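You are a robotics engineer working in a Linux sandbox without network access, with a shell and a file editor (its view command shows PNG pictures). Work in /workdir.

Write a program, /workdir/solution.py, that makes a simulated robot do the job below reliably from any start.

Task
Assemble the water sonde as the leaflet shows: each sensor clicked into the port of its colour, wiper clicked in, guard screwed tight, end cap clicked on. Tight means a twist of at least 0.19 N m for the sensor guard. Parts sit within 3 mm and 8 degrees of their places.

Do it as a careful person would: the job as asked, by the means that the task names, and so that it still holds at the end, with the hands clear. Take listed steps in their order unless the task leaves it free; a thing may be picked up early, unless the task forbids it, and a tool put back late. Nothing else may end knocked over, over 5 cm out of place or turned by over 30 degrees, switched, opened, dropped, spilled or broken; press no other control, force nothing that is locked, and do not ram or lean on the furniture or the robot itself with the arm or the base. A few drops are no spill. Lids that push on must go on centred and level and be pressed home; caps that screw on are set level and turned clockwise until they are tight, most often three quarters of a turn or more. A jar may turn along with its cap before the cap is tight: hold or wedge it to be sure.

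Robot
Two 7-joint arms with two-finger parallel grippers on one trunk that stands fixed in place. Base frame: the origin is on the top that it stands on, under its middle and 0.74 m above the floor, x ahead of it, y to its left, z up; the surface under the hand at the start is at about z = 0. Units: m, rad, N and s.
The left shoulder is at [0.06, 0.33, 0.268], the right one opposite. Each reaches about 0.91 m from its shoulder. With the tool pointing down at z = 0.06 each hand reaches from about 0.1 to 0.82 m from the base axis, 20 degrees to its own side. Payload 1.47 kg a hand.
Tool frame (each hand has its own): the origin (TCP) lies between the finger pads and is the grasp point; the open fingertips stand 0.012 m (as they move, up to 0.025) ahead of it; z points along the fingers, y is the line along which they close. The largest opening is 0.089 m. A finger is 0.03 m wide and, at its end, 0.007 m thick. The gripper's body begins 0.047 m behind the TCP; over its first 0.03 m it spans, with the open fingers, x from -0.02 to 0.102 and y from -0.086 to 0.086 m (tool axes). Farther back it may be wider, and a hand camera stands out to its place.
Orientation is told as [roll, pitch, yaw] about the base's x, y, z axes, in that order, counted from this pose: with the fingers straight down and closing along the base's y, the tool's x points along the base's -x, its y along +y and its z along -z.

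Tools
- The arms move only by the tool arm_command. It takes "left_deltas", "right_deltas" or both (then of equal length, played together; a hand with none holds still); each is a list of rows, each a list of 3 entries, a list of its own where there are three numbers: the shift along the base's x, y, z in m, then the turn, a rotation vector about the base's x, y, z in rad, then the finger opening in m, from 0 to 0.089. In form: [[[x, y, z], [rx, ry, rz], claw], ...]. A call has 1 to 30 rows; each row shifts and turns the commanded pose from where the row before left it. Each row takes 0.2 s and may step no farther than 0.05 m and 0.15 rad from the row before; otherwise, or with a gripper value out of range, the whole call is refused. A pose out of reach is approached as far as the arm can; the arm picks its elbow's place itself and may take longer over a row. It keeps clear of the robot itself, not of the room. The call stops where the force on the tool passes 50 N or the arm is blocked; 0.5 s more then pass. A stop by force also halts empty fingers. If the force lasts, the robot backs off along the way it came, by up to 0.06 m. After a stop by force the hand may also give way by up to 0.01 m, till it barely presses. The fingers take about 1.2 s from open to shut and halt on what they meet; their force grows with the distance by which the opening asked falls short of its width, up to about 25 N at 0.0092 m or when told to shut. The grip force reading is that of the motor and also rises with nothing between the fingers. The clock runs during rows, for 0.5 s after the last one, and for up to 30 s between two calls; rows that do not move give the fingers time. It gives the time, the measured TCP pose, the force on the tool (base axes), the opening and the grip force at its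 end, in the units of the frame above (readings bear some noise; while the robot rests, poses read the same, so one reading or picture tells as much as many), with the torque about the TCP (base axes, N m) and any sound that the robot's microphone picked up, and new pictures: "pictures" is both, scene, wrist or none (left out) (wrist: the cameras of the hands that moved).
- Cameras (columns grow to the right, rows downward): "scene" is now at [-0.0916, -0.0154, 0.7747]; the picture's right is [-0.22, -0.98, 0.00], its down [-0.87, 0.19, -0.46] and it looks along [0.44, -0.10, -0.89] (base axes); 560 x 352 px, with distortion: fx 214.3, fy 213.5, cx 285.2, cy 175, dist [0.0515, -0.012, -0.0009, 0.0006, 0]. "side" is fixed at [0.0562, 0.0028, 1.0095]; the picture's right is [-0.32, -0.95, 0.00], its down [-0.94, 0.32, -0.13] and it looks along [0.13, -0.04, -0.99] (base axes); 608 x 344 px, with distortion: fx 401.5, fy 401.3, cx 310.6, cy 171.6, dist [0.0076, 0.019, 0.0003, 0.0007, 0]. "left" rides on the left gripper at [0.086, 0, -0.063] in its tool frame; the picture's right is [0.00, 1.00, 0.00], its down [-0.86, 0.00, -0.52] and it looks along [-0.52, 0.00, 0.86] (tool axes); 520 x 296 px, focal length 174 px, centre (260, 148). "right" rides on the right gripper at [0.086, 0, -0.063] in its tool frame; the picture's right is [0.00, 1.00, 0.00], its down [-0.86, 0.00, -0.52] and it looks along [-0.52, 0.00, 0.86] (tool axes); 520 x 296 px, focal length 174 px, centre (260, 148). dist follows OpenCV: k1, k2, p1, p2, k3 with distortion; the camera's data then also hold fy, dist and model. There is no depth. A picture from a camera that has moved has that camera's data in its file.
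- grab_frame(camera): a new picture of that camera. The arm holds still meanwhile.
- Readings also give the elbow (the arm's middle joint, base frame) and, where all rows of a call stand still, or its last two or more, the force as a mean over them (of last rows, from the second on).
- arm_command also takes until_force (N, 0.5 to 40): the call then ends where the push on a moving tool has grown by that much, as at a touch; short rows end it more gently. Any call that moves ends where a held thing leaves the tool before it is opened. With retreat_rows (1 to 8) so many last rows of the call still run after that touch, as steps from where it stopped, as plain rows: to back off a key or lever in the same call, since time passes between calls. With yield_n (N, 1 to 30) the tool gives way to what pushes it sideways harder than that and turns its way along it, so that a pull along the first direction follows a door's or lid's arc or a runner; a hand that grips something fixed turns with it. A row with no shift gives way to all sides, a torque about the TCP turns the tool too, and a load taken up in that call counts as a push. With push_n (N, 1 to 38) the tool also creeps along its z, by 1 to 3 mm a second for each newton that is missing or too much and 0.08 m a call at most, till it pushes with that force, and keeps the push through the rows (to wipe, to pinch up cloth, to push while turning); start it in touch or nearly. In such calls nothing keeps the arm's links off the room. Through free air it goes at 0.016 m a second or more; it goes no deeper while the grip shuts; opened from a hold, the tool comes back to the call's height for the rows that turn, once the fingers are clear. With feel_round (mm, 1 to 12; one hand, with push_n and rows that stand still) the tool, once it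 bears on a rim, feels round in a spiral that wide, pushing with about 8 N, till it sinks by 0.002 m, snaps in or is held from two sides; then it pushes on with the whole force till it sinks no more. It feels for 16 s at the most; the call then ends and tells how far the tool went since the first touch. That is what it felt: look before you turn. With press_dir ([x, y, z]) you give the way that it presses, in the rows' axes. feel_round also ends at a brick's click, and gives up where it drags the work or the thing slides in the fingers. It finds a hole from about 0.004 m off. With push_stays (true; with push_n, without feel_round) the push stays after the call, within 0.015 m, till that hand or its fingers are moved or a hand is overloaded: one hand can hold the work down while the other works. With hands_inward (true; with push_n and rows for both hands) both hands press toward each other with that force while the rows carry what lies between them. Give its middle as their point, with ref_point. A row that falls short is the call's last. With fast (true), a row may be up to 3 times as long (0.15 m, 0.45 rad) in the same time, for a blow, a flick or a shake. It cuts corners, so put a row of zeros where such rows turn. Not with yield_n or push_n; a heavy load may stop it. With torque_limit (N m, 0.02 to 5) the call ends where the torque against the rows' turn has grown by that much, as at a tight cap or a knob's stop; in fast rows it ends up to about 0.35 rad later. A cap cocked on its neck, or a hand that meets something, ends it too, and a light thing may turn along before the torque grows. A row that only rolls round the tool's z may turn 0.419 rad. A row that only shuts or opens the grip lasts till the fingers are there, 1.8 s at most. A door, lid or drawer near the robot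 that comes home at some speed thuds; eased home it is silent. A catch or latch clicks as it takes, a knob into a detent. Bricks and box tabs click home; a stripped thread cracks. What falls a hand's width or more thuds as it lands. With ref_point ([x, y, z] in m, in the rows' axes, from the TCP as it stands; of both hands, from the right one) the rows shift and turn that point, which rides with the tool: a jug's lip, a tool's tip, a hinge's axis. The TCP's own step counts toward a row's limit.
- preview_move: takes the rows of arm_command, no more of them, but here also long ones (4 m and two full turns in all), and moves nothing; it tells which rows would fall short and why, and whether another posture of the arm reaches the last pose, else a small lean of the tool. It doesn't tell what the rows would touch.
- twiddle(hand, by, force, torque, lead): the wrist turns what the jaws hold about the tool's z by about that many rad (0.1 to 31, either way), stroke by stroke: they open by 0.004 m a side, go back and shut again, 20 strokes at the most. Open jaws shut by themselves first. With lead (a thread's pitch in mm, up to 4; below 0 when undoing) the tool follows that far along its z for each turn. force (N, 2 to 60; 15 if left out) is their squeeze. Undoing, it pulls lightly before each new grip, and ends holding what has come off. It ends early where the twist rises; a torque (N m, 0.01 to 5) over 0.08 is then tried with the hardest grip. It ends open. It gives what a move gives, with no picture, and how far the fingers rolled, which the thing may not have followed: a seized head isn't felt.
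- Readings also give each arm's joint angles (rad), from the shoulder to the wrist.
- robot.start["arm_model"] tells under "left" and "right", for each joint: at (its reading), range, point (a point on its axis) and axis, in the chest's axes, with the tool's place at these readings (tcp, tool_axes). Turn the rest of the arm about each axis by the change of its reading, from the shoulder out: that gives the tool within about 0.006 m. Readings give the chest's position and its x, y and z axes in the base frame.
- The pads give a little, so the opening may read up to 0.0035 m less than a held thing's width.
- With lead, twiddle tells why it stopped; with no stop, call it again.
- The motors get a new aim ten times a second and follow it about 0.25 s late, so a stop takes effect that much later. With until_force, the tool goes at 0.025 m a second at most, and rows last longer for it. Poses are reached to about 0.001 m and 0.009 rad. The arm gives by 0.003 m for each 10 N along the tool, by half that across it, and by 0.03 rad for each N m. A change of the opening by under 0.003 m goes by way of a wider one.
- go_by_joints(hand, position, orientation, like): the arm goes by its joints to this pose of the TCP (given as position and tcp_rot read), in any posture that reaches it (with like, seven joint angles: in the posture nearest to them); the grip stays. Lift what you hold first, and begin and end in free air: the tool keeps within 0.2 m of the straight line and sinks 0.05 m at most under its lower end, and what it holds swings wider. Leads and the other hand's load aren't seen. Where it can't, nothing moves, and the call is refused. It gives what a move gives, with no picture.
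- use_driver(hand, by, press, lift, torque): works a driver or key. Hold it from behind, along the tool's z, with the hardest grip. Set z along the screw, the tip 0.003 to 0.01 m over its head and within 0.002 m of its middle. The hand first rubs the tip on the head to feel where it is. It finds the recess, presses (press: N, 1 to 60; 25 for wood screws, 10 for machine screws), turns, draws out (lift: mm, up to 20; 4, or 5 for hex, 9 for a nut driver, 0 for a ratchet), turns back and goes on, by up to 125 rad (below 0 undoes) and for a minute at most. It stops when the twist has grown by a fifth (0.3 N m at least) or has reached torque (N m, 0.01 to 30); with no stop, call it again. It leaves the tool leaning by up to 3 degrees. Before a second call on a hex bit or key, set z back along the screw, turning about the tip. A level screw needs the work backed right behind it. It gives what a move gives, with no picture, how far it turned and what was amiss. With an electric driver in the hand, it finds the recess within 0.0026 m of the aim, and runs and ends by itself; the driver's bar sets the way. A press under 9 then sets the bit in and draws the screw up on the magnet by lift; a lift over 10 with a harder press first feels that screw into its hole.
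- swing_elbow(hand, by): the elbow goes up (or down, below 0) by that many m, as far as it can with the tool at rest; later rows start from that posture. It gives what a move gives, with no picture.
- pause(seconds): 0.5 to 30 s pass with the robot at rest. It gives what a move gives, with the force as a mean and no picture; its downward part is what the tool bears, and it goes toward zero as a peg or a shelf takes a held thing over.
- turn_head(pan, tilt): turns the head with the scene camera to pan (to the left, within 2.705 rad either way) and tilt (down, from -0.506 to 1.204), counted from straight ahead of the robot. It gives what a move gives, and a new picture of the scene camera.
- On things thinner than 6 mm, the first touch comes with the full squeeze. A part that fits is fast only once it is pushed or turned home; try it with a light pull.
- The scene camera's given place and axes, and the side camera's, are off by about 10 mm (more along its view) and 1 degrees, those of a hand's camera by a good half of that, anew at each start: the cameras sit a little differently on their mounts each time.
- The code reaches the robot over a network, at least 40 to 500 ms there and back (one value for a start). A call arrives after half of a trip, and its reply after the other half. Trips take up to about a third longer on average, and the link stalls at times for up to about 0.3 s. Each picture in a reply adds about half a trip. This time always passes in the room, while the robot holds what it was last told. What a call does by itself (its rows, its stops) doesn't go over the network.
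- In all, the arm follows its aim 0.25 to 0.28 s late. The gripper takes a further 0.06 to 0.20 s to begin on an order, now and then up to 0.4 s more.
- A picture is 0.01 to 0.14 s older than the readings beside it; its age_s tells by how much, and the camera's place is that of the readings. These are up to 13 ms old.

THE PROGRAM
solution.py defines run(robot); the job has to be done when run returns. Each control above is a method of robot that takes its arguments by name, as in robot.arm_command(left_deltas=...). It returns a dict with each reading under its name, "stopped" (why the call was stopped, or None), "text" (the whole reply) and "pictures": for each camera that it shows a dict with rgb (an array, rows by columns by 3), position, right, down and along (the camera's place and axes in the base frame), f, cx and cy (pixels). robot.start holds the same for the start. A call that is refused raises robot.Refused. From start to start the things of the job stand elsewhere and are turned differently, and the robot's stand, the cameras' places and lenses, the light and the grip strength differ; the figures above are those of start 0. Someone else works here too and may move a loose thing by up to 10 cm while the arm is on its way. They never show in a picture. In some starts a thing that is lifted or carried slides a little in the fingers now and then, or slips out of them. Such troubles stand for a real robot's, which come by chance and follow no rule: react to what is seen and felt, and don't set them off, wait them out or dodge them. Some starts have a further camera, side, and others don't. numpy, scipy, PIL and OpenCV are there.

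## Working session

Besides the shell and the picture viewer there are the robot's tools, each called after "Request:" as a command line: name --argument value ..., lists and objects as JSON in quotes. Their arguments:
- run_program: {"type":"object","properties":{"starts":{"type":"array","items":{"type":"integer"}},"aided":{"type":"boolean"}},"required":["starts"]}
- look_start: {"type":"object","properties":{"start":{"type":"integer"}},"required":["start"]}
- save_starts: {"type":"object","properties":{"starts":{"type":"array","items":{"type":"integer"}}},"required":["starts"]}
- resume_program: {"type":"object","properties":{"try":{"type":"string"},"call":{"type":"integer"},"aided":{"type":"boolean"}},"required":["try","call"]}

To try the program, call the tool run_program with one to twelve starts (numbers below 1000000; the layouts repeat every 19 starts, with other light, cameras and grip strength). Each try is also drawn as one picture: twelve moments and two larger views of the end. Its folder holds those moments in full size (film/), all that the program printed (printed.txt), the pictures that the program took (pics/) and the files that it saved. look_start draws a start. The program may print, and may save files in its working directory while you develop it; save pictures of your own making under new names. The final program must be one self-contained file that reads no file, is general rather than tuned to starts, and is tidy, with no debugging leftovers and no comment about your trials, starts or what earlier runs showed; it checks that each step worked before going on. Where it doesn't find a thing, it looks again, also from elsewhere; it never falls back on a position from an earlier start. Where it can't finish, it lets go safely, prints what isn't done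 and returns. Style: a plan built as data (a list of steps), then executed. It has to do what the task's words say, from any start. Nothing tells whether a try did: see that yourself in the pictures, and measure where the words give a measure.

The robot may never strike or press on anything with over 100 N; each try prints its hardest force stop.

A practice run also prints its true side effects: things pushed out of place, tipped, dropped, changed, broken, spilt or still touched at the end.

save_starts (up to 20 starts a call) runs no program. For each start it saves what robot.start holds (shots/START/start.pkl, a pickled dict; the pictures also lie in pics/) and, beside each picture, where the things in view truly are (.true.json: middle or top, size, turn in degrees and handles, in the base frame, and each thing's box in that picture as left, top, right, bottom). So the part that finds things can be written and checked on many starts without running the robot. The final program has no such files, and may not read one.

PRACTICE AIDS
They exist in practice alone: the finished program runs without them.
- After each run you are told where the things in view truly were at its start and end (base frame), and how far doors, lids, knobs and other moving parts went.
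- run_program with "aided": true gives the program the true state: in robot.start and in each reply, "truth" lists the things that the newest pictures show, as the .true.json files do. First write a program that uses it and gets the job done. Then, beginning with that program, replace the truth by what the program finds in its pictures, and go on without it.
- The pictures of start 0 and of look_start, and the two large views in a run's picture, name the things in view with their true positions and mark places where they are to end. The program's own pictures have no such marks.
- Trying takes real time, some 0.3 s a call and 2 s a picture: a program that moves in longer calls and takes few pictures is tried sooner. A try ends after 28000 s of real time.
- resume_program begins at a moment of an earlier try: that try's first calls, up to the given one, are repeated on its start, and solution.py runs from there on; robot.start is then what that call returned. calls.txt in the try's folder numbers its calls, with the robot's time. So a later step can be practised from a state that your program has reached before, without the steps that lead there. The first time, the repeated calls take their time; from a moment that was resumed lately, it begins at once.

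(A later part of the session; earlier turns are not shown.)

```bash
cd /workdir && for s in 1 3; do echo == $s; grep -v "  see " runs/014_start$s/dev.log | cut -c1-260; done; cat dev/ev.py dev/pv.py dev/load.py
```

```text
== 1
   0.0 c0 p0 bring the arms into their working posture
   7.0 c2 p0 find the sonde's ports
  45.0 c22 p9   cal left 7 [302.   55.1 108.3] miss 0.11 [-8.6  2.5 -4.4]
  77.2 c37 p16   cal right 7 [301.4  55.3 108.4] miss 0.11 [ 2.9  2.7 -9.1]
  77.2 c37 p16 find the loose parts
 109.4 c50 p21 click the green sensor into the green port
 126.2 c56 p24   found green sensor at [302. 174.  48.] tilt 0.0 | err [-0.3  0.3 -0.5] T0 Y-90.0
 131.0 c58 p25   there green sensor 0.76
 131.0 c58 p25   there guard 0.00
 140.1 c64 p26   there green sensor 0.71
 141.7 c65 p26   grasp left rot [  0.    0.1 105.1] q [ 0.1 -0.4  0.6  2.9  0.4  0.7 -1. ] open 0.0141 foot [ 0.4  0.  76.4] at [302. 174.  49.] tilt 0.0 | err [-0.5  0.2 -0.4] T0 Y-90.0
 152.2 c70 p28   inspect n43 q0.59 foot moved [-1.5  0.  -2.6] rot [ 0.  -4.9 -0.1]  at [291.  44. 183.] tilt 4.9 | err [ 0.3 -0.4  2.6] T0 Y-61.0
 164.1 c76 p28    heard snap
 164.1 c76 p28   put left 0.0 mm, off [-0.2  0. ] F [-0.4  0.4  1.1] at [290.  44. 131.] tilt 0.1 | err [ 0.2  0.6 -0.1] T0 Y-60.0
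 167.9 c80 p30   after at [290.  43. 131.] tilt 0.0 | err [ 0.3  0.5 -0.2] T0 Y-60.0
 167.9 c80 p30 click the red sensor into the red port
 183.2 c86 p32    ELBOW left [-0.0977, 0.1792, 0.4712]
 183.2 c87 p33   found red sensor at [302. 326.  51.] tilt 0.0 | err [-0.5  0.3 -0.8] T0 Y-90.0
 189.1 c89 p34   there red sensor 0.83
 189.1 c89 p34   there guard 0.00
 199.2 c95 p35   there red sensor 0.79
 200.8 c96 p35   grasp left rot [  0.1   0.2 104.9] q [-0.1 -0.6  0.1  3.   0.1  0.8 -1.4] open 0.014 foot [ 0.1 -0.  82.4] at [302. 326.  51.] tilt 0.1 | err [ 0.1  0.4 -0.8] T0 Y-90.0
 211.6 c101 p37   inspect n1 q0.69 foot moved [-1.4 -0.  -2.2] rot [ 0.  -2.2 -0.1]  at [291.  68. 218.] tilt 2.0 | err [-0.2  0.1  1.3] T0 Y-105.0
 222.8 c107 p37    heard snap
 222.8 c107 p37   put left -0.6 mm, off [0.2 0.4] F [-0.5 -0.2  1.4] at [290.  67. 133.] tilt 0.2 | err [ 0.5  0.2 -0.8] T0 Y-105.0
 226.3 c111 p39   after at [290.  67. 134.] tilt 0.0 | err [ 0.3 -0.2 -0.2] T0 Y-105.0
 226.3 c111 p39 click the yellow sensor into the yellow port
 240.8 c118 p42   found yellow sensor at [301. 212.  54.] tilt 0.0 | err [-0.6  0.2 -1.2] T0 Y-90.0
 246.5 c120 p43   there yellow sensor 0.77
 246.5 c120 p43   there guard 0.00
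 256.5 c126 p44   there yellow sensor 0.83
 258.2 c127 p44   grasp left rot [ 0.   0.  90.2] q [ 0.1 -0.5  0.4  2.9  0.3  0.8 -1.3] open 0.0136 foot [ 0.8  0.  89. ] at [301. 212.  54.] tilt 0.0 | err [-0.8  0.1 -1.1] T1 Y-90.0
 270.1 c132 p46   inspect n43 q0.64 foot moved [-0.2 -0.2 -1.9] rot [ 0.3 -0.8  2.3]  at [315.  68. 227.] tilt 0.9 | err [ 0.9 -0.5  1. ] T1 Y0.0
 283.7 c138 p46    heard snap
 283.7 c138 p46   put left -1.1 mm, off [-0.4 -0.3] F [-0.2  0.   0.8] at [313.  67. 136.] tilt 0.3 | err [-0.6 -0.5 -1.3] T0 Y0.0
 287.3 c142 p48   after at [314.  67. 137.] tilt 0.0 | err [-0.3 -0.2 -0.2] T0 Y0.0
 287.3 c142 p48 click the blue sensor into the blue port
 304.3 c148 p50    ELBOW left [-0.1107, 0.1886, 0.4665]
 304.3 c149 p51   found blue sensor at [302. 288.  57.] tilt 0.0 | err [-0.4  0.4 -0.9] T0 Y-90.0
 310.3 c151 p52   there blue sensor 0.80
 310.3 c151 p52   there guard 0.00
 320.1 c157 p53   there blue sensor 0.74
 321.6 c158 p53   grasp left rot [  0.1   0.1 104.9] q [-0.  -0.7  0.2  3.   0.2  0.8 -1.3] open 0.0139 foot [ 0.4  0.  95.6] at [302. 288.  57.] tilt 0.1 | err [-0.4  0.3 -1.2] T0 Y-90.0
 331.9 c163 p55   inspect n1 q0.74 foot moved [-0.8  0.  -2.3] rot [-0.  -1.4 -0.4]  at [315.  44. 236.] tilt 1.4 | err [-0.4  0.   1.5] T0 Y-105.0
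 343.7 c169 p55    heard snap
 343.7 c169 p55   put left 0.2 mm, off [-0.1  0.1] F [0.  1.  0.6] at [314.  44. 140.] tilt 0.1 | err [-0.4  0.6  0. ] T0 Y-102.0
 347.2 c173 p57   after at [314.  43. 140.] tilt 0.0 | err [-0.4  0.5 -0.2] T0 Y-102.0
 347.2 c173 p57 click the wiper in
 362.8 c179 p59    ELBOW left [-0.1222, 0.2038, 0.4689]
 362.8 c180 p60   found wiper at [302. 243.  67.] tilt 0.0 yaw -91 | err [-0.3 -0.2 -1.3] T0 Y-90.0
 373.0 c182 p61   there wiper 0.80
 373.0 c182 p61   there guard 0.00
 382.4 c188 p62   there wiper 0.90
 384.1 c189 p62   grasp left rot [ 0.   0.2 89.4] q [ 0.1 -0.7  0.2  2.9  0.2  0.9 -1.4] open 0.0148 foot [ -0.8   0.  114.8] at [301. 243.  67.] tilt 0.0 yaw -91 | err [-0.7 -0.2 -1.3] T0 Y-90.0
 394.1 c194 p64   inspect n1 q0.76 foot moved [-1.7  0.  -1. ] rot [ 0.  -1.2 -2.3]  at [301.  50. 248.] tilt 1.0 yaw -87 | err [-1.1  0.  -1. ] T0 Y-78.0
 405.8 c200 p64    heard snap
 405.8 c200 p64   put left 2.2 mm, off [ 0.1 -0.1] F [-0.5  0.7  0.5] at [302.  48. 152.] tilt 0.2 yaw -89 | err [-1.8 -0.2  2.1] T0 Y-75.0
 409.3 c204 p66   after at [302.  48. 150.] tilt 0.0 yaw -90 | err [-2.  -0.4 -0.2] T0 Y-75.0
 409.3 c204 p66 set the guard on its thread
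 426.0 c211 p69   found guard at [ 257. -113.   69.] tilt 0.0 | err [0.  0.4 0.1] T0 Y91.0
 429.7 c213 p70   there guard 0.90
 440.0 c219 p71   there guard 0.86
 442.2 c220 p71   grasp right rot [  -0.1    0.  -119.9] q [ 0.6 -0.4  0.2  2.8  0.1  0.8 -0.3] open 0.0587 foot [ -0.1   0.  105.8] at [ 258. -112.   69.] tilt 0.2 | err [0.5 0.6 0.4] T0 Y91.0
 450.9 c225 p73   inspect n1 q0.80 foot moved [ 0.4  0.  -0.2] rot [-0.  -0.1 -1.9]  at [300.  55. 276.] tilt 0.3 | err [0.2 0.7 0.8] T0 Y136.0
 463.0 c231 p73   put left 0.2 mm, off [ 0.1 -0.1] F [ 2.9  1.6 -2.8] at [302.  55. 159.] tilt 0.3 | err [ 0.4 -0.1  0.5] T0 Y136.0
 467.4 c235 p75   after at [302.  55. 159.] tilt 0.0 | err [-0.   0.1  0.3] T0 Y136.0
 467.4 c235 p75 screw the guard tight
 616.1 c312 p75 click the end cap on
 627.1 c318 p78   found end cap at [ 400. -126.   24.] tilt 0.0 | err [0.3 0.3 0.1] T0 Y-51.0
 631.3 c320 p79   there end cap 0.84
 645.6 c327 p80   there end cap 0.79
 647.3 c328 p80   grasp right rot [   0.1    0.2 -149.7] q [ 0.5  0.1  0.   2.5 -0.   0.5  0. ] open 0.0218 foot [-0.4  0.  40.3] at [ 400. -125.   24.] tilt 0.2 | err [ 1.1 -0.3  0.1] T0 Y-51.0
 658.3 c333 p82   inspect n43 q0.49 foot moved [-2.1 -0.1 10.5] rot [  0.3 -27.7  -0.6] TAKEN at [305.  59. 232.] tilt 27.9 | err [ 2.8  3.3 -2.8] T0 Y-21.0
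 670.8 c339 p82    FORCE right [3.0, 2.4, 17.8]
 670.8 c339 p82   put left 4.2 mm, off [4.1 5.5] F [ 3.   2.4 17.8] at [306.  60. 226.] tilt 2.2 | err [ 3.7  4.3 -0.7] T26 Y-22.0
 687.6 c340 p82   FEEL [5.7 8.4 1. ]
 689.2 c343 p84   inspect n43 q0.37 foot moved [-5.2 -0.  -6.1] rot [  0.5 -26.8  -0.6]  at [304.  51. 242.] tilt 27.3 | err [ 3.   3.7 -0.8] T23 Y-20.0
 700.9 c349 p84    FORCE right [6.8, 8.5, 13.5]
 700.9 c349 p84   put left -0.1 mm, off [5.  6.1] F [ 6.8  8.5 13.5] at [307.  61. 222.] tilt 1.6 | err [ 5.7  8.  -2. ] T3 Y-20.0
 702.5 c352 p86   inspect n43 q0.39 foot moved [-6.5 -0.1 -6.7] rot [  0.3 -28.    0.1]  at [303.  51. 242.] tilt 28.3 | err [ 2.4  3.6 -1.4] T17 Y-21.0
 714.0 c358 p86    FORCE right [6.2, 8.6, 11.7]
 714.0 c358 p86   put left -0.7 mm, off [4.6 6.5] F [ 6.2  8.6 11.7] at [306.  61. 221.] tilt 1.5 | err [ 5.4  7.3 -1.6] T3 Y-20.0
 714.0 c358 p86 HITCH the end cap does not go in
 718.8 c359 p86    FORCE right [7.4, 8.1, 11.2]
 729.8 c363 p88   inspect n1 q0.68 foot moved [-3.2  0.2 -2.2] rot [-1.2 12.8  0.7] TAKEN at [ 413. -123.  241.] tilt 12.4 | err [ 0.3 -0.4 -0.4] T10 Y-6.0
 752.1 c371 p88   put left 0.9 mm, off [ 0.1 -0.3] F [ 0.2 -0.4  0.4] at [ 412. -115.   25.] tilt 0.4 | err [ 1.1 -0.1 -0.4] T2 Y-6.0
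 771.0 c376 p88 click the end cap on
 782.2 c382 p91   found end cap at [ 412. -114.   24.] tilt 0.0 | err [0.7 0.7 0.1] T0 Y-6.0
 786.1 c384 p92   there end cap 0.77
 800.4 c391 p93   there end cap 0.74
 802.0 c392 p93   grasp right rot [  -0.1    0.1 -149.9] q [-0.   0.2  0.5  2.5 -0.2  0.5  0.1] open 0.0222 foot [-0.3  0.  39.7] at [ 411. -114.   24.] tilt 0.1 | err [0.4 0.1 0.1] T0 Y-6.0
 812.9 c397 p95   inspect n43 q0.50 foot moved [ 0.2 -0.   5.7] rot [  0.2 -22.6   0. ] TAKEN at [305.  61. 238.] tilt 22.5 | err [ 3.1  4.6 -6.5] T0 Y20.0
 824.4 c403 p95    FORCE right [1.5, 3.9, 17.8]
 824.4 c403 p95   put left 0.5 mm, off [3.2 3.9] F [ 1.5  3.9 17.8] at [305.  59. 223.] tilt 0.8 | err [ 5.   6.9 -4.4] T10 Y19.0
 826.0 c406 p97   inspect n43 q0.40 foot moved [-9.1 -0.1 -8.9] rot [  0.3 -48.5   0.5]  at [303.  53. 244.] tilt 48.5 | err [ 3.7  4.5 -3.7] T18 Y17.0
 837.3 c412 p97    FORCE right [0.8, 3.1, 18.8]
 837.3 c412 p97   put left 0.6 mm, off [3.  3.3] F [ 0.8  3.1 18.8] at [305.  58. 223.] tilt 0.7 | err [ 4.9  6.3 -4.3] T11 Y18.0
 838.8 c415 p99   inspect n43 q0.42 foot moved [-11.8  -0.    1. ] rot [  0.2 -46.4  -0.2] TAKEN at [302.  54. 234.] tilt 46.5 | err [  3.4   5.4 -14.4] T19 Y16.0
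 851.5 c421 p99   put left 3.2 mm, off [3.3 3.8] F [ 1.3 -0.1  2.1] at [305.  58. 225.] tilt 2.1 | err [ 8.1 12.4 -5.7] T68 Y-8.0
 861.2 c422 p99    STOP stopped in row 3 (right hand): it sank and bears again, or is held from two sides; the commanded pose is now the measured one
 861.2 c422 p99   FEEL [3.1 3.8 4. ]
 861.2 c422 p99 HITCH the end cap does not go in
 866.0 c423 p99 Traceback (most recent call last):
  File "solution.py", line 1392, in run
    step.action(job, *step.arguments)
    ~~~~~~~~~~~^^^^^^^^^^^^^^^^^^^^^^
  File "solution.py", line 1462, in f
    def f(job,*a): _S['job']=job; _log(st.words); return getattr(job,st.action.__name__)(*a)
                                                         ~~~~~~~~~~~~~~~~~~~~~~~~~~~~~~~^^^^
  File "solution.py", line 1490, in _install
    raise Hitch(f"the {name} does not go in")
<run_path>.Hitch: the end cap does not go in

During handling of the above exception, another exception occurred:

Traceback (most recent call last):
  File "solution.py", line 1467, in run
    try: _run(_Spy(robot))
         ~~~~^^^^^^^^^^^^^
  File "solution.py", line 1396, in run
    job.recover()
    ~~~~~~~~~~~^^
  File "solution.py", line 1252, in recover
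    self.set_down(hand, rests[0])
                        ~~~~~^^^
IndexError: list index out of range

 866.0 c423 p99 END
== 3
   0.0 c0 p0 bring the arms into their working posture
   6.8 c2 p0 find the sonde's ports
  54.2 c22 p9   cal left 7 [301.5 -45.2 108.3] miss 0.14 [  3.4   2.1 -10.5]
  90.7 c37 p16   cal right 7 [300.9 -45.5 108.5] miss 0.12 [ 1.5 -4.5  0. ]
  90.7 c37 p16 find the loose parts
 128.1 c50 p21 click the green sensor into the green port
 147.2 c56 p24   found green sensor at [301.  74.  49.] tilt 0.0 | err [-0.7  0.1 -0.2] T0 Y-90.0
 152.5 c58 p25   there green sensor 0.84
 152.5 c58 p25   there guard 0.00
 163.6 c64 p26   there green sensor 0.79
 166.0 c65 p26   grasp left rot [  0.   -0.1 105. ] q [-0.1 -0.2  0.9  2.6  0.3  0.7 -0.7] open 0.0142 foot [-0.1  0.  76.7] at [301.  74.  49.] tilt 0.0 | err [-0.6  0.1 -0.2] T1 Y-90.0
 176.1 c70 p28   inspect n1 q0.65 foot moved [-2.4 -0.  -0.3] rot [ 0.  -5.   0.3]  at [291. -58. 182.] tilt 5.1 | err [-0.  -0.6  2.3] T0 Y-73.0
 188.8 c76 p28    heard snap
 188.8 c76 p28   put left 2.1 mm, off [0.5 0.4] F [0.2 0.1 0.8] at [290. -57. 133.] tilt 0.2 | err [0.3 0.5 1.9] T0 Y-72.0
 193.1 c80 p30   after at [290. -57. 131.] tilt 0.0 | err [-0.2  0.1 -0.2] T0 Y-72.0
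 193.1 c80 p30 click the red sensor into the red port
 210.7 c86 p32    ELBOW left [-0.1216, 0.2094, 0.4675]
 210.7 c87 p33   found red sensor at [301. 226.  52.] tilt 0.0 | err [-0.5 -0.2 -0.2] T0 Y-90.0
 216.9 c89 p34   there red sensor 0.87
 216.9 c89 p34   there guard 0.00
 228.7 c95 p35   there red sensor 0.87
 231.1 c96 p35   grasp left rot [  0.2   0.2 104.8] q [ 0.  -0.6  0.5  2.9  0.4  0.8 -1.2] open 0.0141 foot [-0.2  0.  82.8] at [301. 226.  52.] tilt 0.2 | err [-1.  -0.4 -0.1] T1 Y-90.0
 242.4 c101 p37   inspect n1 q0.71 foot moved [-1.7  0.  -1.1] rot [-0. -2. -0.]  at [288. -33. 216.] tilt 1.8 | err [-0.9 -0.4  1.1] T1 Y-105.0
 256.6 c107 p37    heard snap
 256.6 c107 p37   put left -0.0 mm, off [ 0.5 -0.6] F [ 2.7  1.2 -0.1] at [290. -34. 134.] tilt 0.3 | err [ 0.2 -0.9 -0.2] T0 Y-105.0
 260.8 c111 p39   after at [290. -33. 134.] tilt 0.0 | err [-0.2 -0.5 -0.2] T0 Y-105.0
 260.8 c111 p39 click the yellow sensor into the yellow port
 277.4 c118 p42   found yellow sensor at [301. 112.  55.] tilt 0.0 | err [-0.7 -0.  -0.4] T0 Y-90.0
 283.1 c120 p43   there yellow sensor 0.85
 283.1 c120 p43   there guard 0.00
 295.0 c126 p44   there yellow sensor 0.83
 297.4 c127 p44   grasp left rot [ 0.1  0.2 90.3] q [ 0.1 -0.3  0.7  2.7  0.3  0.7 -1.1] open 0.014 foot [-0.4  0.  88.5] at [301. 112.  55.] tilt 0.1 | err [-1.2 -0.1 -0.3] T1 Y-90.0
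 309.9 c132 p46   inspect n43 q0.69 foot moved [-0.2 -0.3 -2. ] rot [0.5 0.6 3.5]  at [311. -35. 226.] tilt 0.9 | err [-0.6 -0.6  2.4] T1 Y0.0
 326.0 c138 p46    heard snap
 326.0 c138 p46   put left 0.1 mm, off [0.5 0.4] F [-0.5 -0.4 -0.5] at [314. -33. 137.] tilt 0.1 | err [-0.3 -0.2 -0. ] T0 Y0.0
 330.4 c142 p48   after at [313. -34. 137.] tilt 0.0 | err [-0.7 -0.5 -0.2] T0 Y0.0
 330.4 c142 p48 click the blue sensor into the blue port
 350.4 c149 p51   found blue sensor at [301. 188.  58.] tilt 0.0 | err [-0.5  0.  -0.2] T0 Y-90.0
 356.8 c151 p52   there blue sensor 0.85
 356.8 c151 p52   there guard 0.00
 368.8 c157 p53   there blue sensor 0.81
 371.2 c158 p53   grasp left rot [  0.2   0.  105.3] q [ 0.  -0.5  0.5  2.8  0.4  0.8 -1.1] open 0.0141 foot [ 0.6  0.  95.5] at [302. 188.  58.] tilt 0.2 | err [-0.4 -0.1 -0.2] T0 Y-90.0
 382.1 c163 p55   inspect n43 q0.63 foot moved [-1.8 -0.   1.5] rot [ 0.  -1.   1.1]  at [311. -57. 231.] tilt 1.0 | err [ 0.1  0.1 -0.6] T1 Y-103.0
 398.7 c169 p55    heard snap
 398.7 c169 p55   put left 0.8 mm, off [0.3 0.1] F [ 0.8 -3.5  1. ] at [314. -57. 141.] tilt 0.0 | err [-0.5  0.2  0.7] T0 Y-102.0
 402.7 c173 p57   after at [313. -57. 140.] tilt 0.0 | err [-0.8  0.1 -0.2] T0 Y-102.0
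 402.7 c173 p57 click the wiper in
 420.6 c180 p60   found wiper at [302. 142.  67.] tilt 0.0 yaw -87 | err [-0.1 -0.6 -0.6] T0 Y-90.0
 431.5 c182 p61   there wiper 0.86
 431.5 c182 p61   there guard 0.00
 442.8 c188 p62   there wiper 0.85
 445.2 c189 p62   grasp left rot [ 0.   0.1 93.2] q [ 0.1 -0.5  0.6  2.8  0.4  0.9 -1.2] open 0.0147 foot [ -0.5   0.  115.1] at [302. 142.  67.] tilt 0.0 yaw -87 | err [-0.4 -0.6 -0.6] T1 Y-90.0
 454.9 c194 p64   inspect n1 q0.79 foot moved [-0.4  0.  -0.6] rot [ 0.  -0.3 -0.5]  at [299. -52. 250.] tilt 0.4 yaw -89 | err [-0.3 -0.1 -0.4] T0 Y-92.0
 469.7 c200 p64    heard snap
 469.7 c200 p64   put left -0.4 mm, off [0.1 0.2] F [0.3 1.1 1.5] at [302. -53. 149.] tilt 0.2 yaw -90 | err [-0.2 -0.6 -0.6] T0 Y-93.0
 474.1 c204 p66   after at [302. -53. 150.] tilt 0.0 yaw -90 | err [-0.5 -0.7 -0.2] T0 Y-92.0
 474.1 c204 p66 set the guard on its thread
 494.9 c211 p69   found guard at [ 136. -183.   29.] tilt 89.6 | err [-0.5 -0.2  0.3] T90 Y85.0
 503.4 c213 p70   there guard 0.96
 519.8 c220 p71   there guard 0.98
 522.4 c221 p71   grasp right rot [  0.2 -30.9 174.7] q [ 0.5 -0.3  0.2  3.   0.5  0.9  0.3] open 0.0585 foot [ 50.    0.  -23.7] at [ 136. -183.   29.] tilt 89.6 | err [ 0.  -0.   0.3] T90 Y85.0
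 540.3 c227 p73   inspect n43 q0.76 foot moved [ 1.9 -1.4 -0.9] rot [ 16.4  -0.2 -11.2] TAKEN at [411. 124. 243.] tilt 89.6 | err [-0.1  0.3  0. ] T90 Y-90.0
 565.9 c235 p73   put left -0.0 mm, off [-0.2  0.1] F [-0.4 -0.6 -2.9] at [411. 125.  40.] tilt 89.7 | err [-0.7  0.2  0.5] T90 Y-91.0
 601.3 c246 p76   found guard at [411. 125.  39.] tilt 90.1 | err [-0.6 -0.2  0. ] T90 Y-91.0
 605.4 c248 p77   there guard 0.83
 621.3 c255 p78   there guard 0.84
 624.2 c256 p78   grasp left rot [ -0.1   0.  179.8] q [-0.2  0.2  0.7  2.5 -0.3  0.5  0.7] open 0.0587 foot [-58.7   0.    6.2] at [411. 125.  39.] tilt 90.1 | err [-0.6 -0.5  0.1] T90 Y-91.0
 628.5 c258 p78    STOP stopped in row 7 (left hand): the held thing left the tool; the commanded pose is now the measured one
 628.5 c258 p78 HITCH the guard slipped out of the fingers
 635.4 c260 p78 set the guard on its thread
 663.3 c272 p84   found guard at [412. 233.  39.] tilt 90.7 | err [-0.5 -0.2 -0.8] T90 Y91.0
 667.6 c274 p85   there guard 0.86
 683.7 c281 p86   there guard 0.81
 686.9 c282 p86   grasp left rot [  -0.1   -0.7 -178.4] q [-0.3  0.   0.6  2.6 -0.1  0.5  0.3] open 0.0588 foot [-59.3  -0.    5.4] at [412. 233.  39.] tilt 90.7 | err [-0.7 -0.1 -0.7] T90 Y91.0
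 691.1 c284 p86    STOP stopped in row 7 (left hand): the held thing left the tool; the commanded pose is now the measured one
 691.1 c284 p86 HITCH the guard slipped out of the fingers
 697.3 c286 p86 set the guard on its thread
 724.8 c298 p92   found guard at [412. 219.  40.] tilt 90.0 | err [-0.5 -0.5 -0.1] T90 Y92.0
 729.4 c300 p93   there guard 0.85
 745.4 c307 p94   there guard 0.84
 748.0 c308 p94   grasp left rot [   0.2    0.1 -177.8] q [-0.4  0.   0.7  2.6 -0.1  0.5  0.4] open 0.0578 foot [-59.5   0.    6.2] at [412. 218.  40.] tilt 90.0 | err [-0.5  0.3  0.2] T90 Y92.0
 758.1 c313 p96   inspect n1 q0.83 foot moved [ 0.7 -0.  -0.5] rot [13.4 -0.   0.1] TAKEN at [411. 196. 246.] tilt 89.9 | err [-0.5  0.1  0.3] T90 Y90.0
 782.9 c321 p96   put left 1.4 mm, off [ 0.5 -0.7] F [ 0.2  0.  -2.2] at [412. 194.  41.] tilt 89.9 | err [-0.   0.3  0.8] T90 Y90.0
 808.6 c330 p99   found guard at [411. 198.  40.] tilt 90.0 | err [-0.8  0.1 -0.2] T90 Y90.0
 812.9 c332 p100   there guard 0.83
 828.8 c339 p101   there guard 0.82
 831.8 c340 p101   grasp left rot [  -0.1    0.  -179.4] q [-0.3  0.1  0.7  2.6 -0.1  0.5  0.4] open 0.0588 foot [-59.8   0.    5.9] at [411. 199.  40.] tilt 90.0 | err [-0.8  0.6  0.9] T90 Y90.0
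 841.9 c345 p103   inspect n1 q0.80 foot moved [ 0.6  0.  -0.3] rot [ 7.8 -0.4  0. ] TAKEN at [412. 198. 245.] tilt 90.6 | err [ 0.2 -0.3  0.3] T90 Y90.0
 866.6 c353 p103   put left 1.0 mm, off [-0.3  0.9] F [ 0.1 -0.5 -3.1] at [411. 196.  40.] tilt 90.3 | err [-0.8 -0.2  0. ] T90 Y90.0
 892.3 c362 p106   found guard at [411. 197.  39.] tilt 89.8 | err [-1.  -0.1  0.5] T90 Y90.0
 896.8 c364 p107   there guard 0.84
 912.5 c371 p108   there guard 0.81
 915.1 c372 p108   grasp left rot [   0.1    0.1 -179.9] q [-0.3  0.1  0.6  2.6 -0.1  0.5  0.4] open 0.0589 foot [-59.5   0.    6.9] at [411. 198.  40.] tilt 89.8 | err [-1.1 -0.2  1.1] T90 Y90.0
 925.0 c377 p110   inspect n1 q0.81 foot moved [ 0.3 -0.  -0.1] rot [-0.1 -0.5  0. ]  at [412. 197. 243.] tilt 90.3 | err [-0.3  0.1  0.4] T90 Y90.0
 949.7 c385 p110   put left 0.5 mm, off [-0.   0.2] F [-0.3 -0.1 -2.8] at [411. 195.  40.] tilt 89.9 | err [-0.5  0.2  1. ] T90 Y90.0
 962.7 c388 p110 HITCH the guard could not be stood upright
 966.6 c389 p110 set the guard on its thread
 979.2 c395 p113   found guard at [412. 195.  39.] tilt 89.9 | err [-0.1 -0.4  0.5] T90 Y90.0
 983.4 c397 p114   there guard 0.86
 999.5 c404 p115   there guard 0.80
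1002.4 c405 p115   grasp left rot [   0.     0.3 -179.3] q [-0.2  0.1  0.6  2.6 -0.1  0.5  0.4] open 0.0589 foot [-59.8   0.    5.8] at [412. 195.  40.] tilt 90.0 | err [-1.  -0.3  0.8] T90 Y90.0
1012.4 c410 p117   inspect n1 q0.80 foot moved [ 0.2  0.  -0.9] rot [22.3 -0.3  0.1] TAKEN at [411. 196. 248.] tilt 90.3 | err [-0.2  0.1  0.3] T90 Y90.0
1037.3 c418 p117   put left 1.4 mm, off [-0.5  0.1] F [ 0.2  1.  -2.5] at [411. 195.  41.] tilt 90.0 | err [0.  0.2 1.6] T90 Y90.0
1062.7 c427 p120   found guard at [411. 195.  39.] tilt 90.1 | err [-1.  -0.1  0.5] T90 Y90.0
1067.2 c429 p121   there guard 0.86
1083.0 c436 p122   there guard 0.82
1085.9 c437 p122   grasp left rot [   0.1    0.  -179.2] q [-0.2  0.1  0.6  2.6 -0.1  0.5  0.4] open 0.059 foot [-59.1   0.    6. ] at [411. 195.  40.] tilt 90.1 | err [-0.9 -0.4  0.7] T90 Y91.0
1095.9 c442 p124   inspect n1 q0.82 foot moved [-0.  -0.   0.6] rot [10.4 -0.2  0. ] TAKEN at [412. 197. 245.] tilt 90.0 | err [-0.7 -0.3  1.1] T90 Y90.0
1120.5 c450 p124   put left 0.7 mm, off [-1.2 -0.3] F [-0.3  0.9 -3.2] at [410. 195.  40.] tilt 90.0 | err [-0.7  0.2  1. ] T90 Y91.0
1146.0 c459 p127   found guard at [410. 197.  40.] tilt 89.8 | err [-0.6  0.2  0. ] T90 Y91.0
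1150.4 c461 p128   there guard 0.85
1166.3 c468 p129   there guard 0.81
1169.0 c469 p129   grasp left rot [   0.2    0.1 -178.6] q [-0.2  0.1  0.5  2.6 -0.1  0.5  0.4] open 0.058 foot [-59.4  -0.    6.4] at [410. 198.  40.] tilt 89.8 | err [-0.5 -0.3  0.3] T90 Y91.0
1179.0 c474 p131   inspect n1 q0.78 foot moved [ 0.6  0.  -0.4] rot [ 4.  -0.4  0. ] TAKEN at [412. 199. 248.] tilt 90.3 | err [-0.7 -0.2  0.5] T90 Y90.0
1203.7 c482 p131   put left 2.8 mm, off [-0.8 -0.2] F [ 0.6  0.  -2.1] at [411. 195.  42.] tilt 90.0 | err [-0.3  0.3  2. ] T90 Y91.0
1216.8 c485 p131 HITCH the guard could not be stood upright
1220.7 c486 p131 END
# usage: ev.py out cols size regex run_dir... ; overlays of logged events ("kind name firstpic")
exec(open('/workdir/dev/load.py').read())
import sys,re
def load_run(d):
    pics,events,cal,face=pickle.load(open(d+'/dev.pkl','rb'))
    H={s:types.SimpleNamespace(bias=c[0],camera_error=Pose(c[1],c[2])) for s,c in cal.items()}
    class L:
        def __getitem__(s,i):
            d,side,g,T=pics[i]; p=Picture(d,H[side],[(Pose(a,b),o) for a,b,o in g]); p.truth=T; p.side=side; return p
        def __len__(s): return len(pics)
    return L(),events,face and Pose(*face)
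if __name__=='__main__':
    parts=make_parts(); ims=[]
    for d in sys.argv[5:]:
        P,events,face=load_run(d)
        for kind,name,p,R,a,b,_ in events:
            tag=f'{kind} {name} p{b}'
            if re.search(sys.argv[4],tag):
                for i in range(a,b): ims.append(overlay(P[i],parts[name].solids(Pose(p,R)),int(sys.argv[3]),text=d.split('start')[-1]+' '+tag))
    tile(ims,int(sys.argv[2]),sys.argv[1])
# usage: pv.py out cols scale run_dir i j k ; raw pictures of a run
import sys; _n=__name__; __name__='x'; exec(open('/workdir/dev/ev.py').read())
P,_,_=load_run(sys.argv[4]); s=float(sys.argv[3]); ims=[]
for i in sys.argv[5:]:
    p=P[int(i)]; rgb=p.rgb.copy(); e=cv2.dilate(p.open_view,np.ones((3,3)))-p.open_view; rgb[e>0]=rgb[e>0]*0.5+(0,0,127)
    im=Image.fromarray((255*np.clip(rgb/255,0,1)**0.8).astype(np.uint8)).rotate(180).resize((int(520*s),int(296*s)),Image.LANCZOS); ImageDraw.Draw(im).text((8,8),i,fill=(255,0,0)); ims.append(im)
tile(ims,int(sys.argv[2]),sys.argv[1])
import pickle,glob,time,os,types
from PIL import Image, ImageDraw
for _f in sorted(glob.glob('/workdir/src/*.py')): exec(compile(open(_f).read(),_f,'exec'))
np.set_printoptions(precision=2,suppress=True,linewidth=200)
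FILES=sorted(glob.glob('/workdir/runs/0[01][09]_*/shots.pkl'))
def tool_of(st,side): return Pose(st[side+'_position'],Rotation.from_euler('xyz',st[side+'_tcp_rot']).as_matrix()@FINGERS_DOWN)
def load(f):
    S,_=pickle.load(open(f,'rb'))
    body=np.array([*S['scene']['truth']['sonde body']['centre'][:2],0.108])
    cams={s:types.SimpleNamespace(bias=ZERO,camera_error=Pose()) for s in('left','right')}; P={}
    for n,d in S.items():
        if d['cam']!='scene':
            P[n]=Picture(d,cams[d['cam']],[(tool_of(d['state'],s),d['state'][s+'_opening']) for s in cams]); P[n].raw=d
    out=pickle.load(open(f.replace('shots','cal'),'rb'))
    for s in cams: cams[s].camera_error=Pose(*out[s][:2]); cams[s].ports=out[s][2]; cams[s].bias=body-out[s][2].mean(0)
    return P,cams,body
def tile(ims,cols,out):
    w=max(i.width for i in ims);h=max(i.height for i in ims)
    W=Image.new('RGB',(w*cols,h*((len(ims)+cols-1)//cols)))
    for j,im in enumerate(ims): W.paste(im,(w*(j%cols),h*(j//cols)))
    W.save('/workdir/view/'+out)
def overlay(p, solids, size=300, half=None, text=''):
    px=np.vstack([p.project(s.outline(p.pose.p)[0]) for s in solids]); c=(px.min(0)+px.max(0))/2
    half=half or (px.max(0)-px.min(0)).max()/2+10; s=size/(2*half)
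    M=np.array([[s,0,size/2-s*c[0]],[0,s,size/2-s*c[1]]])
    rgb=p.rgb.copy(); rgb[...,2]+=40*(1-p.open_view)
    im=cv2.warpAffine(rgb,M,(size,size),flags=cv2.INTER_CUBIC)
    im=(255*np.clip(im/255,0,1)**0.7).astype(np.uint8)
    for q in (px-c)*s+size/2: cv2.circle(im,tuple(int(round(a)) for a in q),1,(255,0,255),-1)
    im=Image.fromarray(im).rotate(180); ImageDraw.Draw(im).text((3,3),text,fill=(255,0,0)); return im
```

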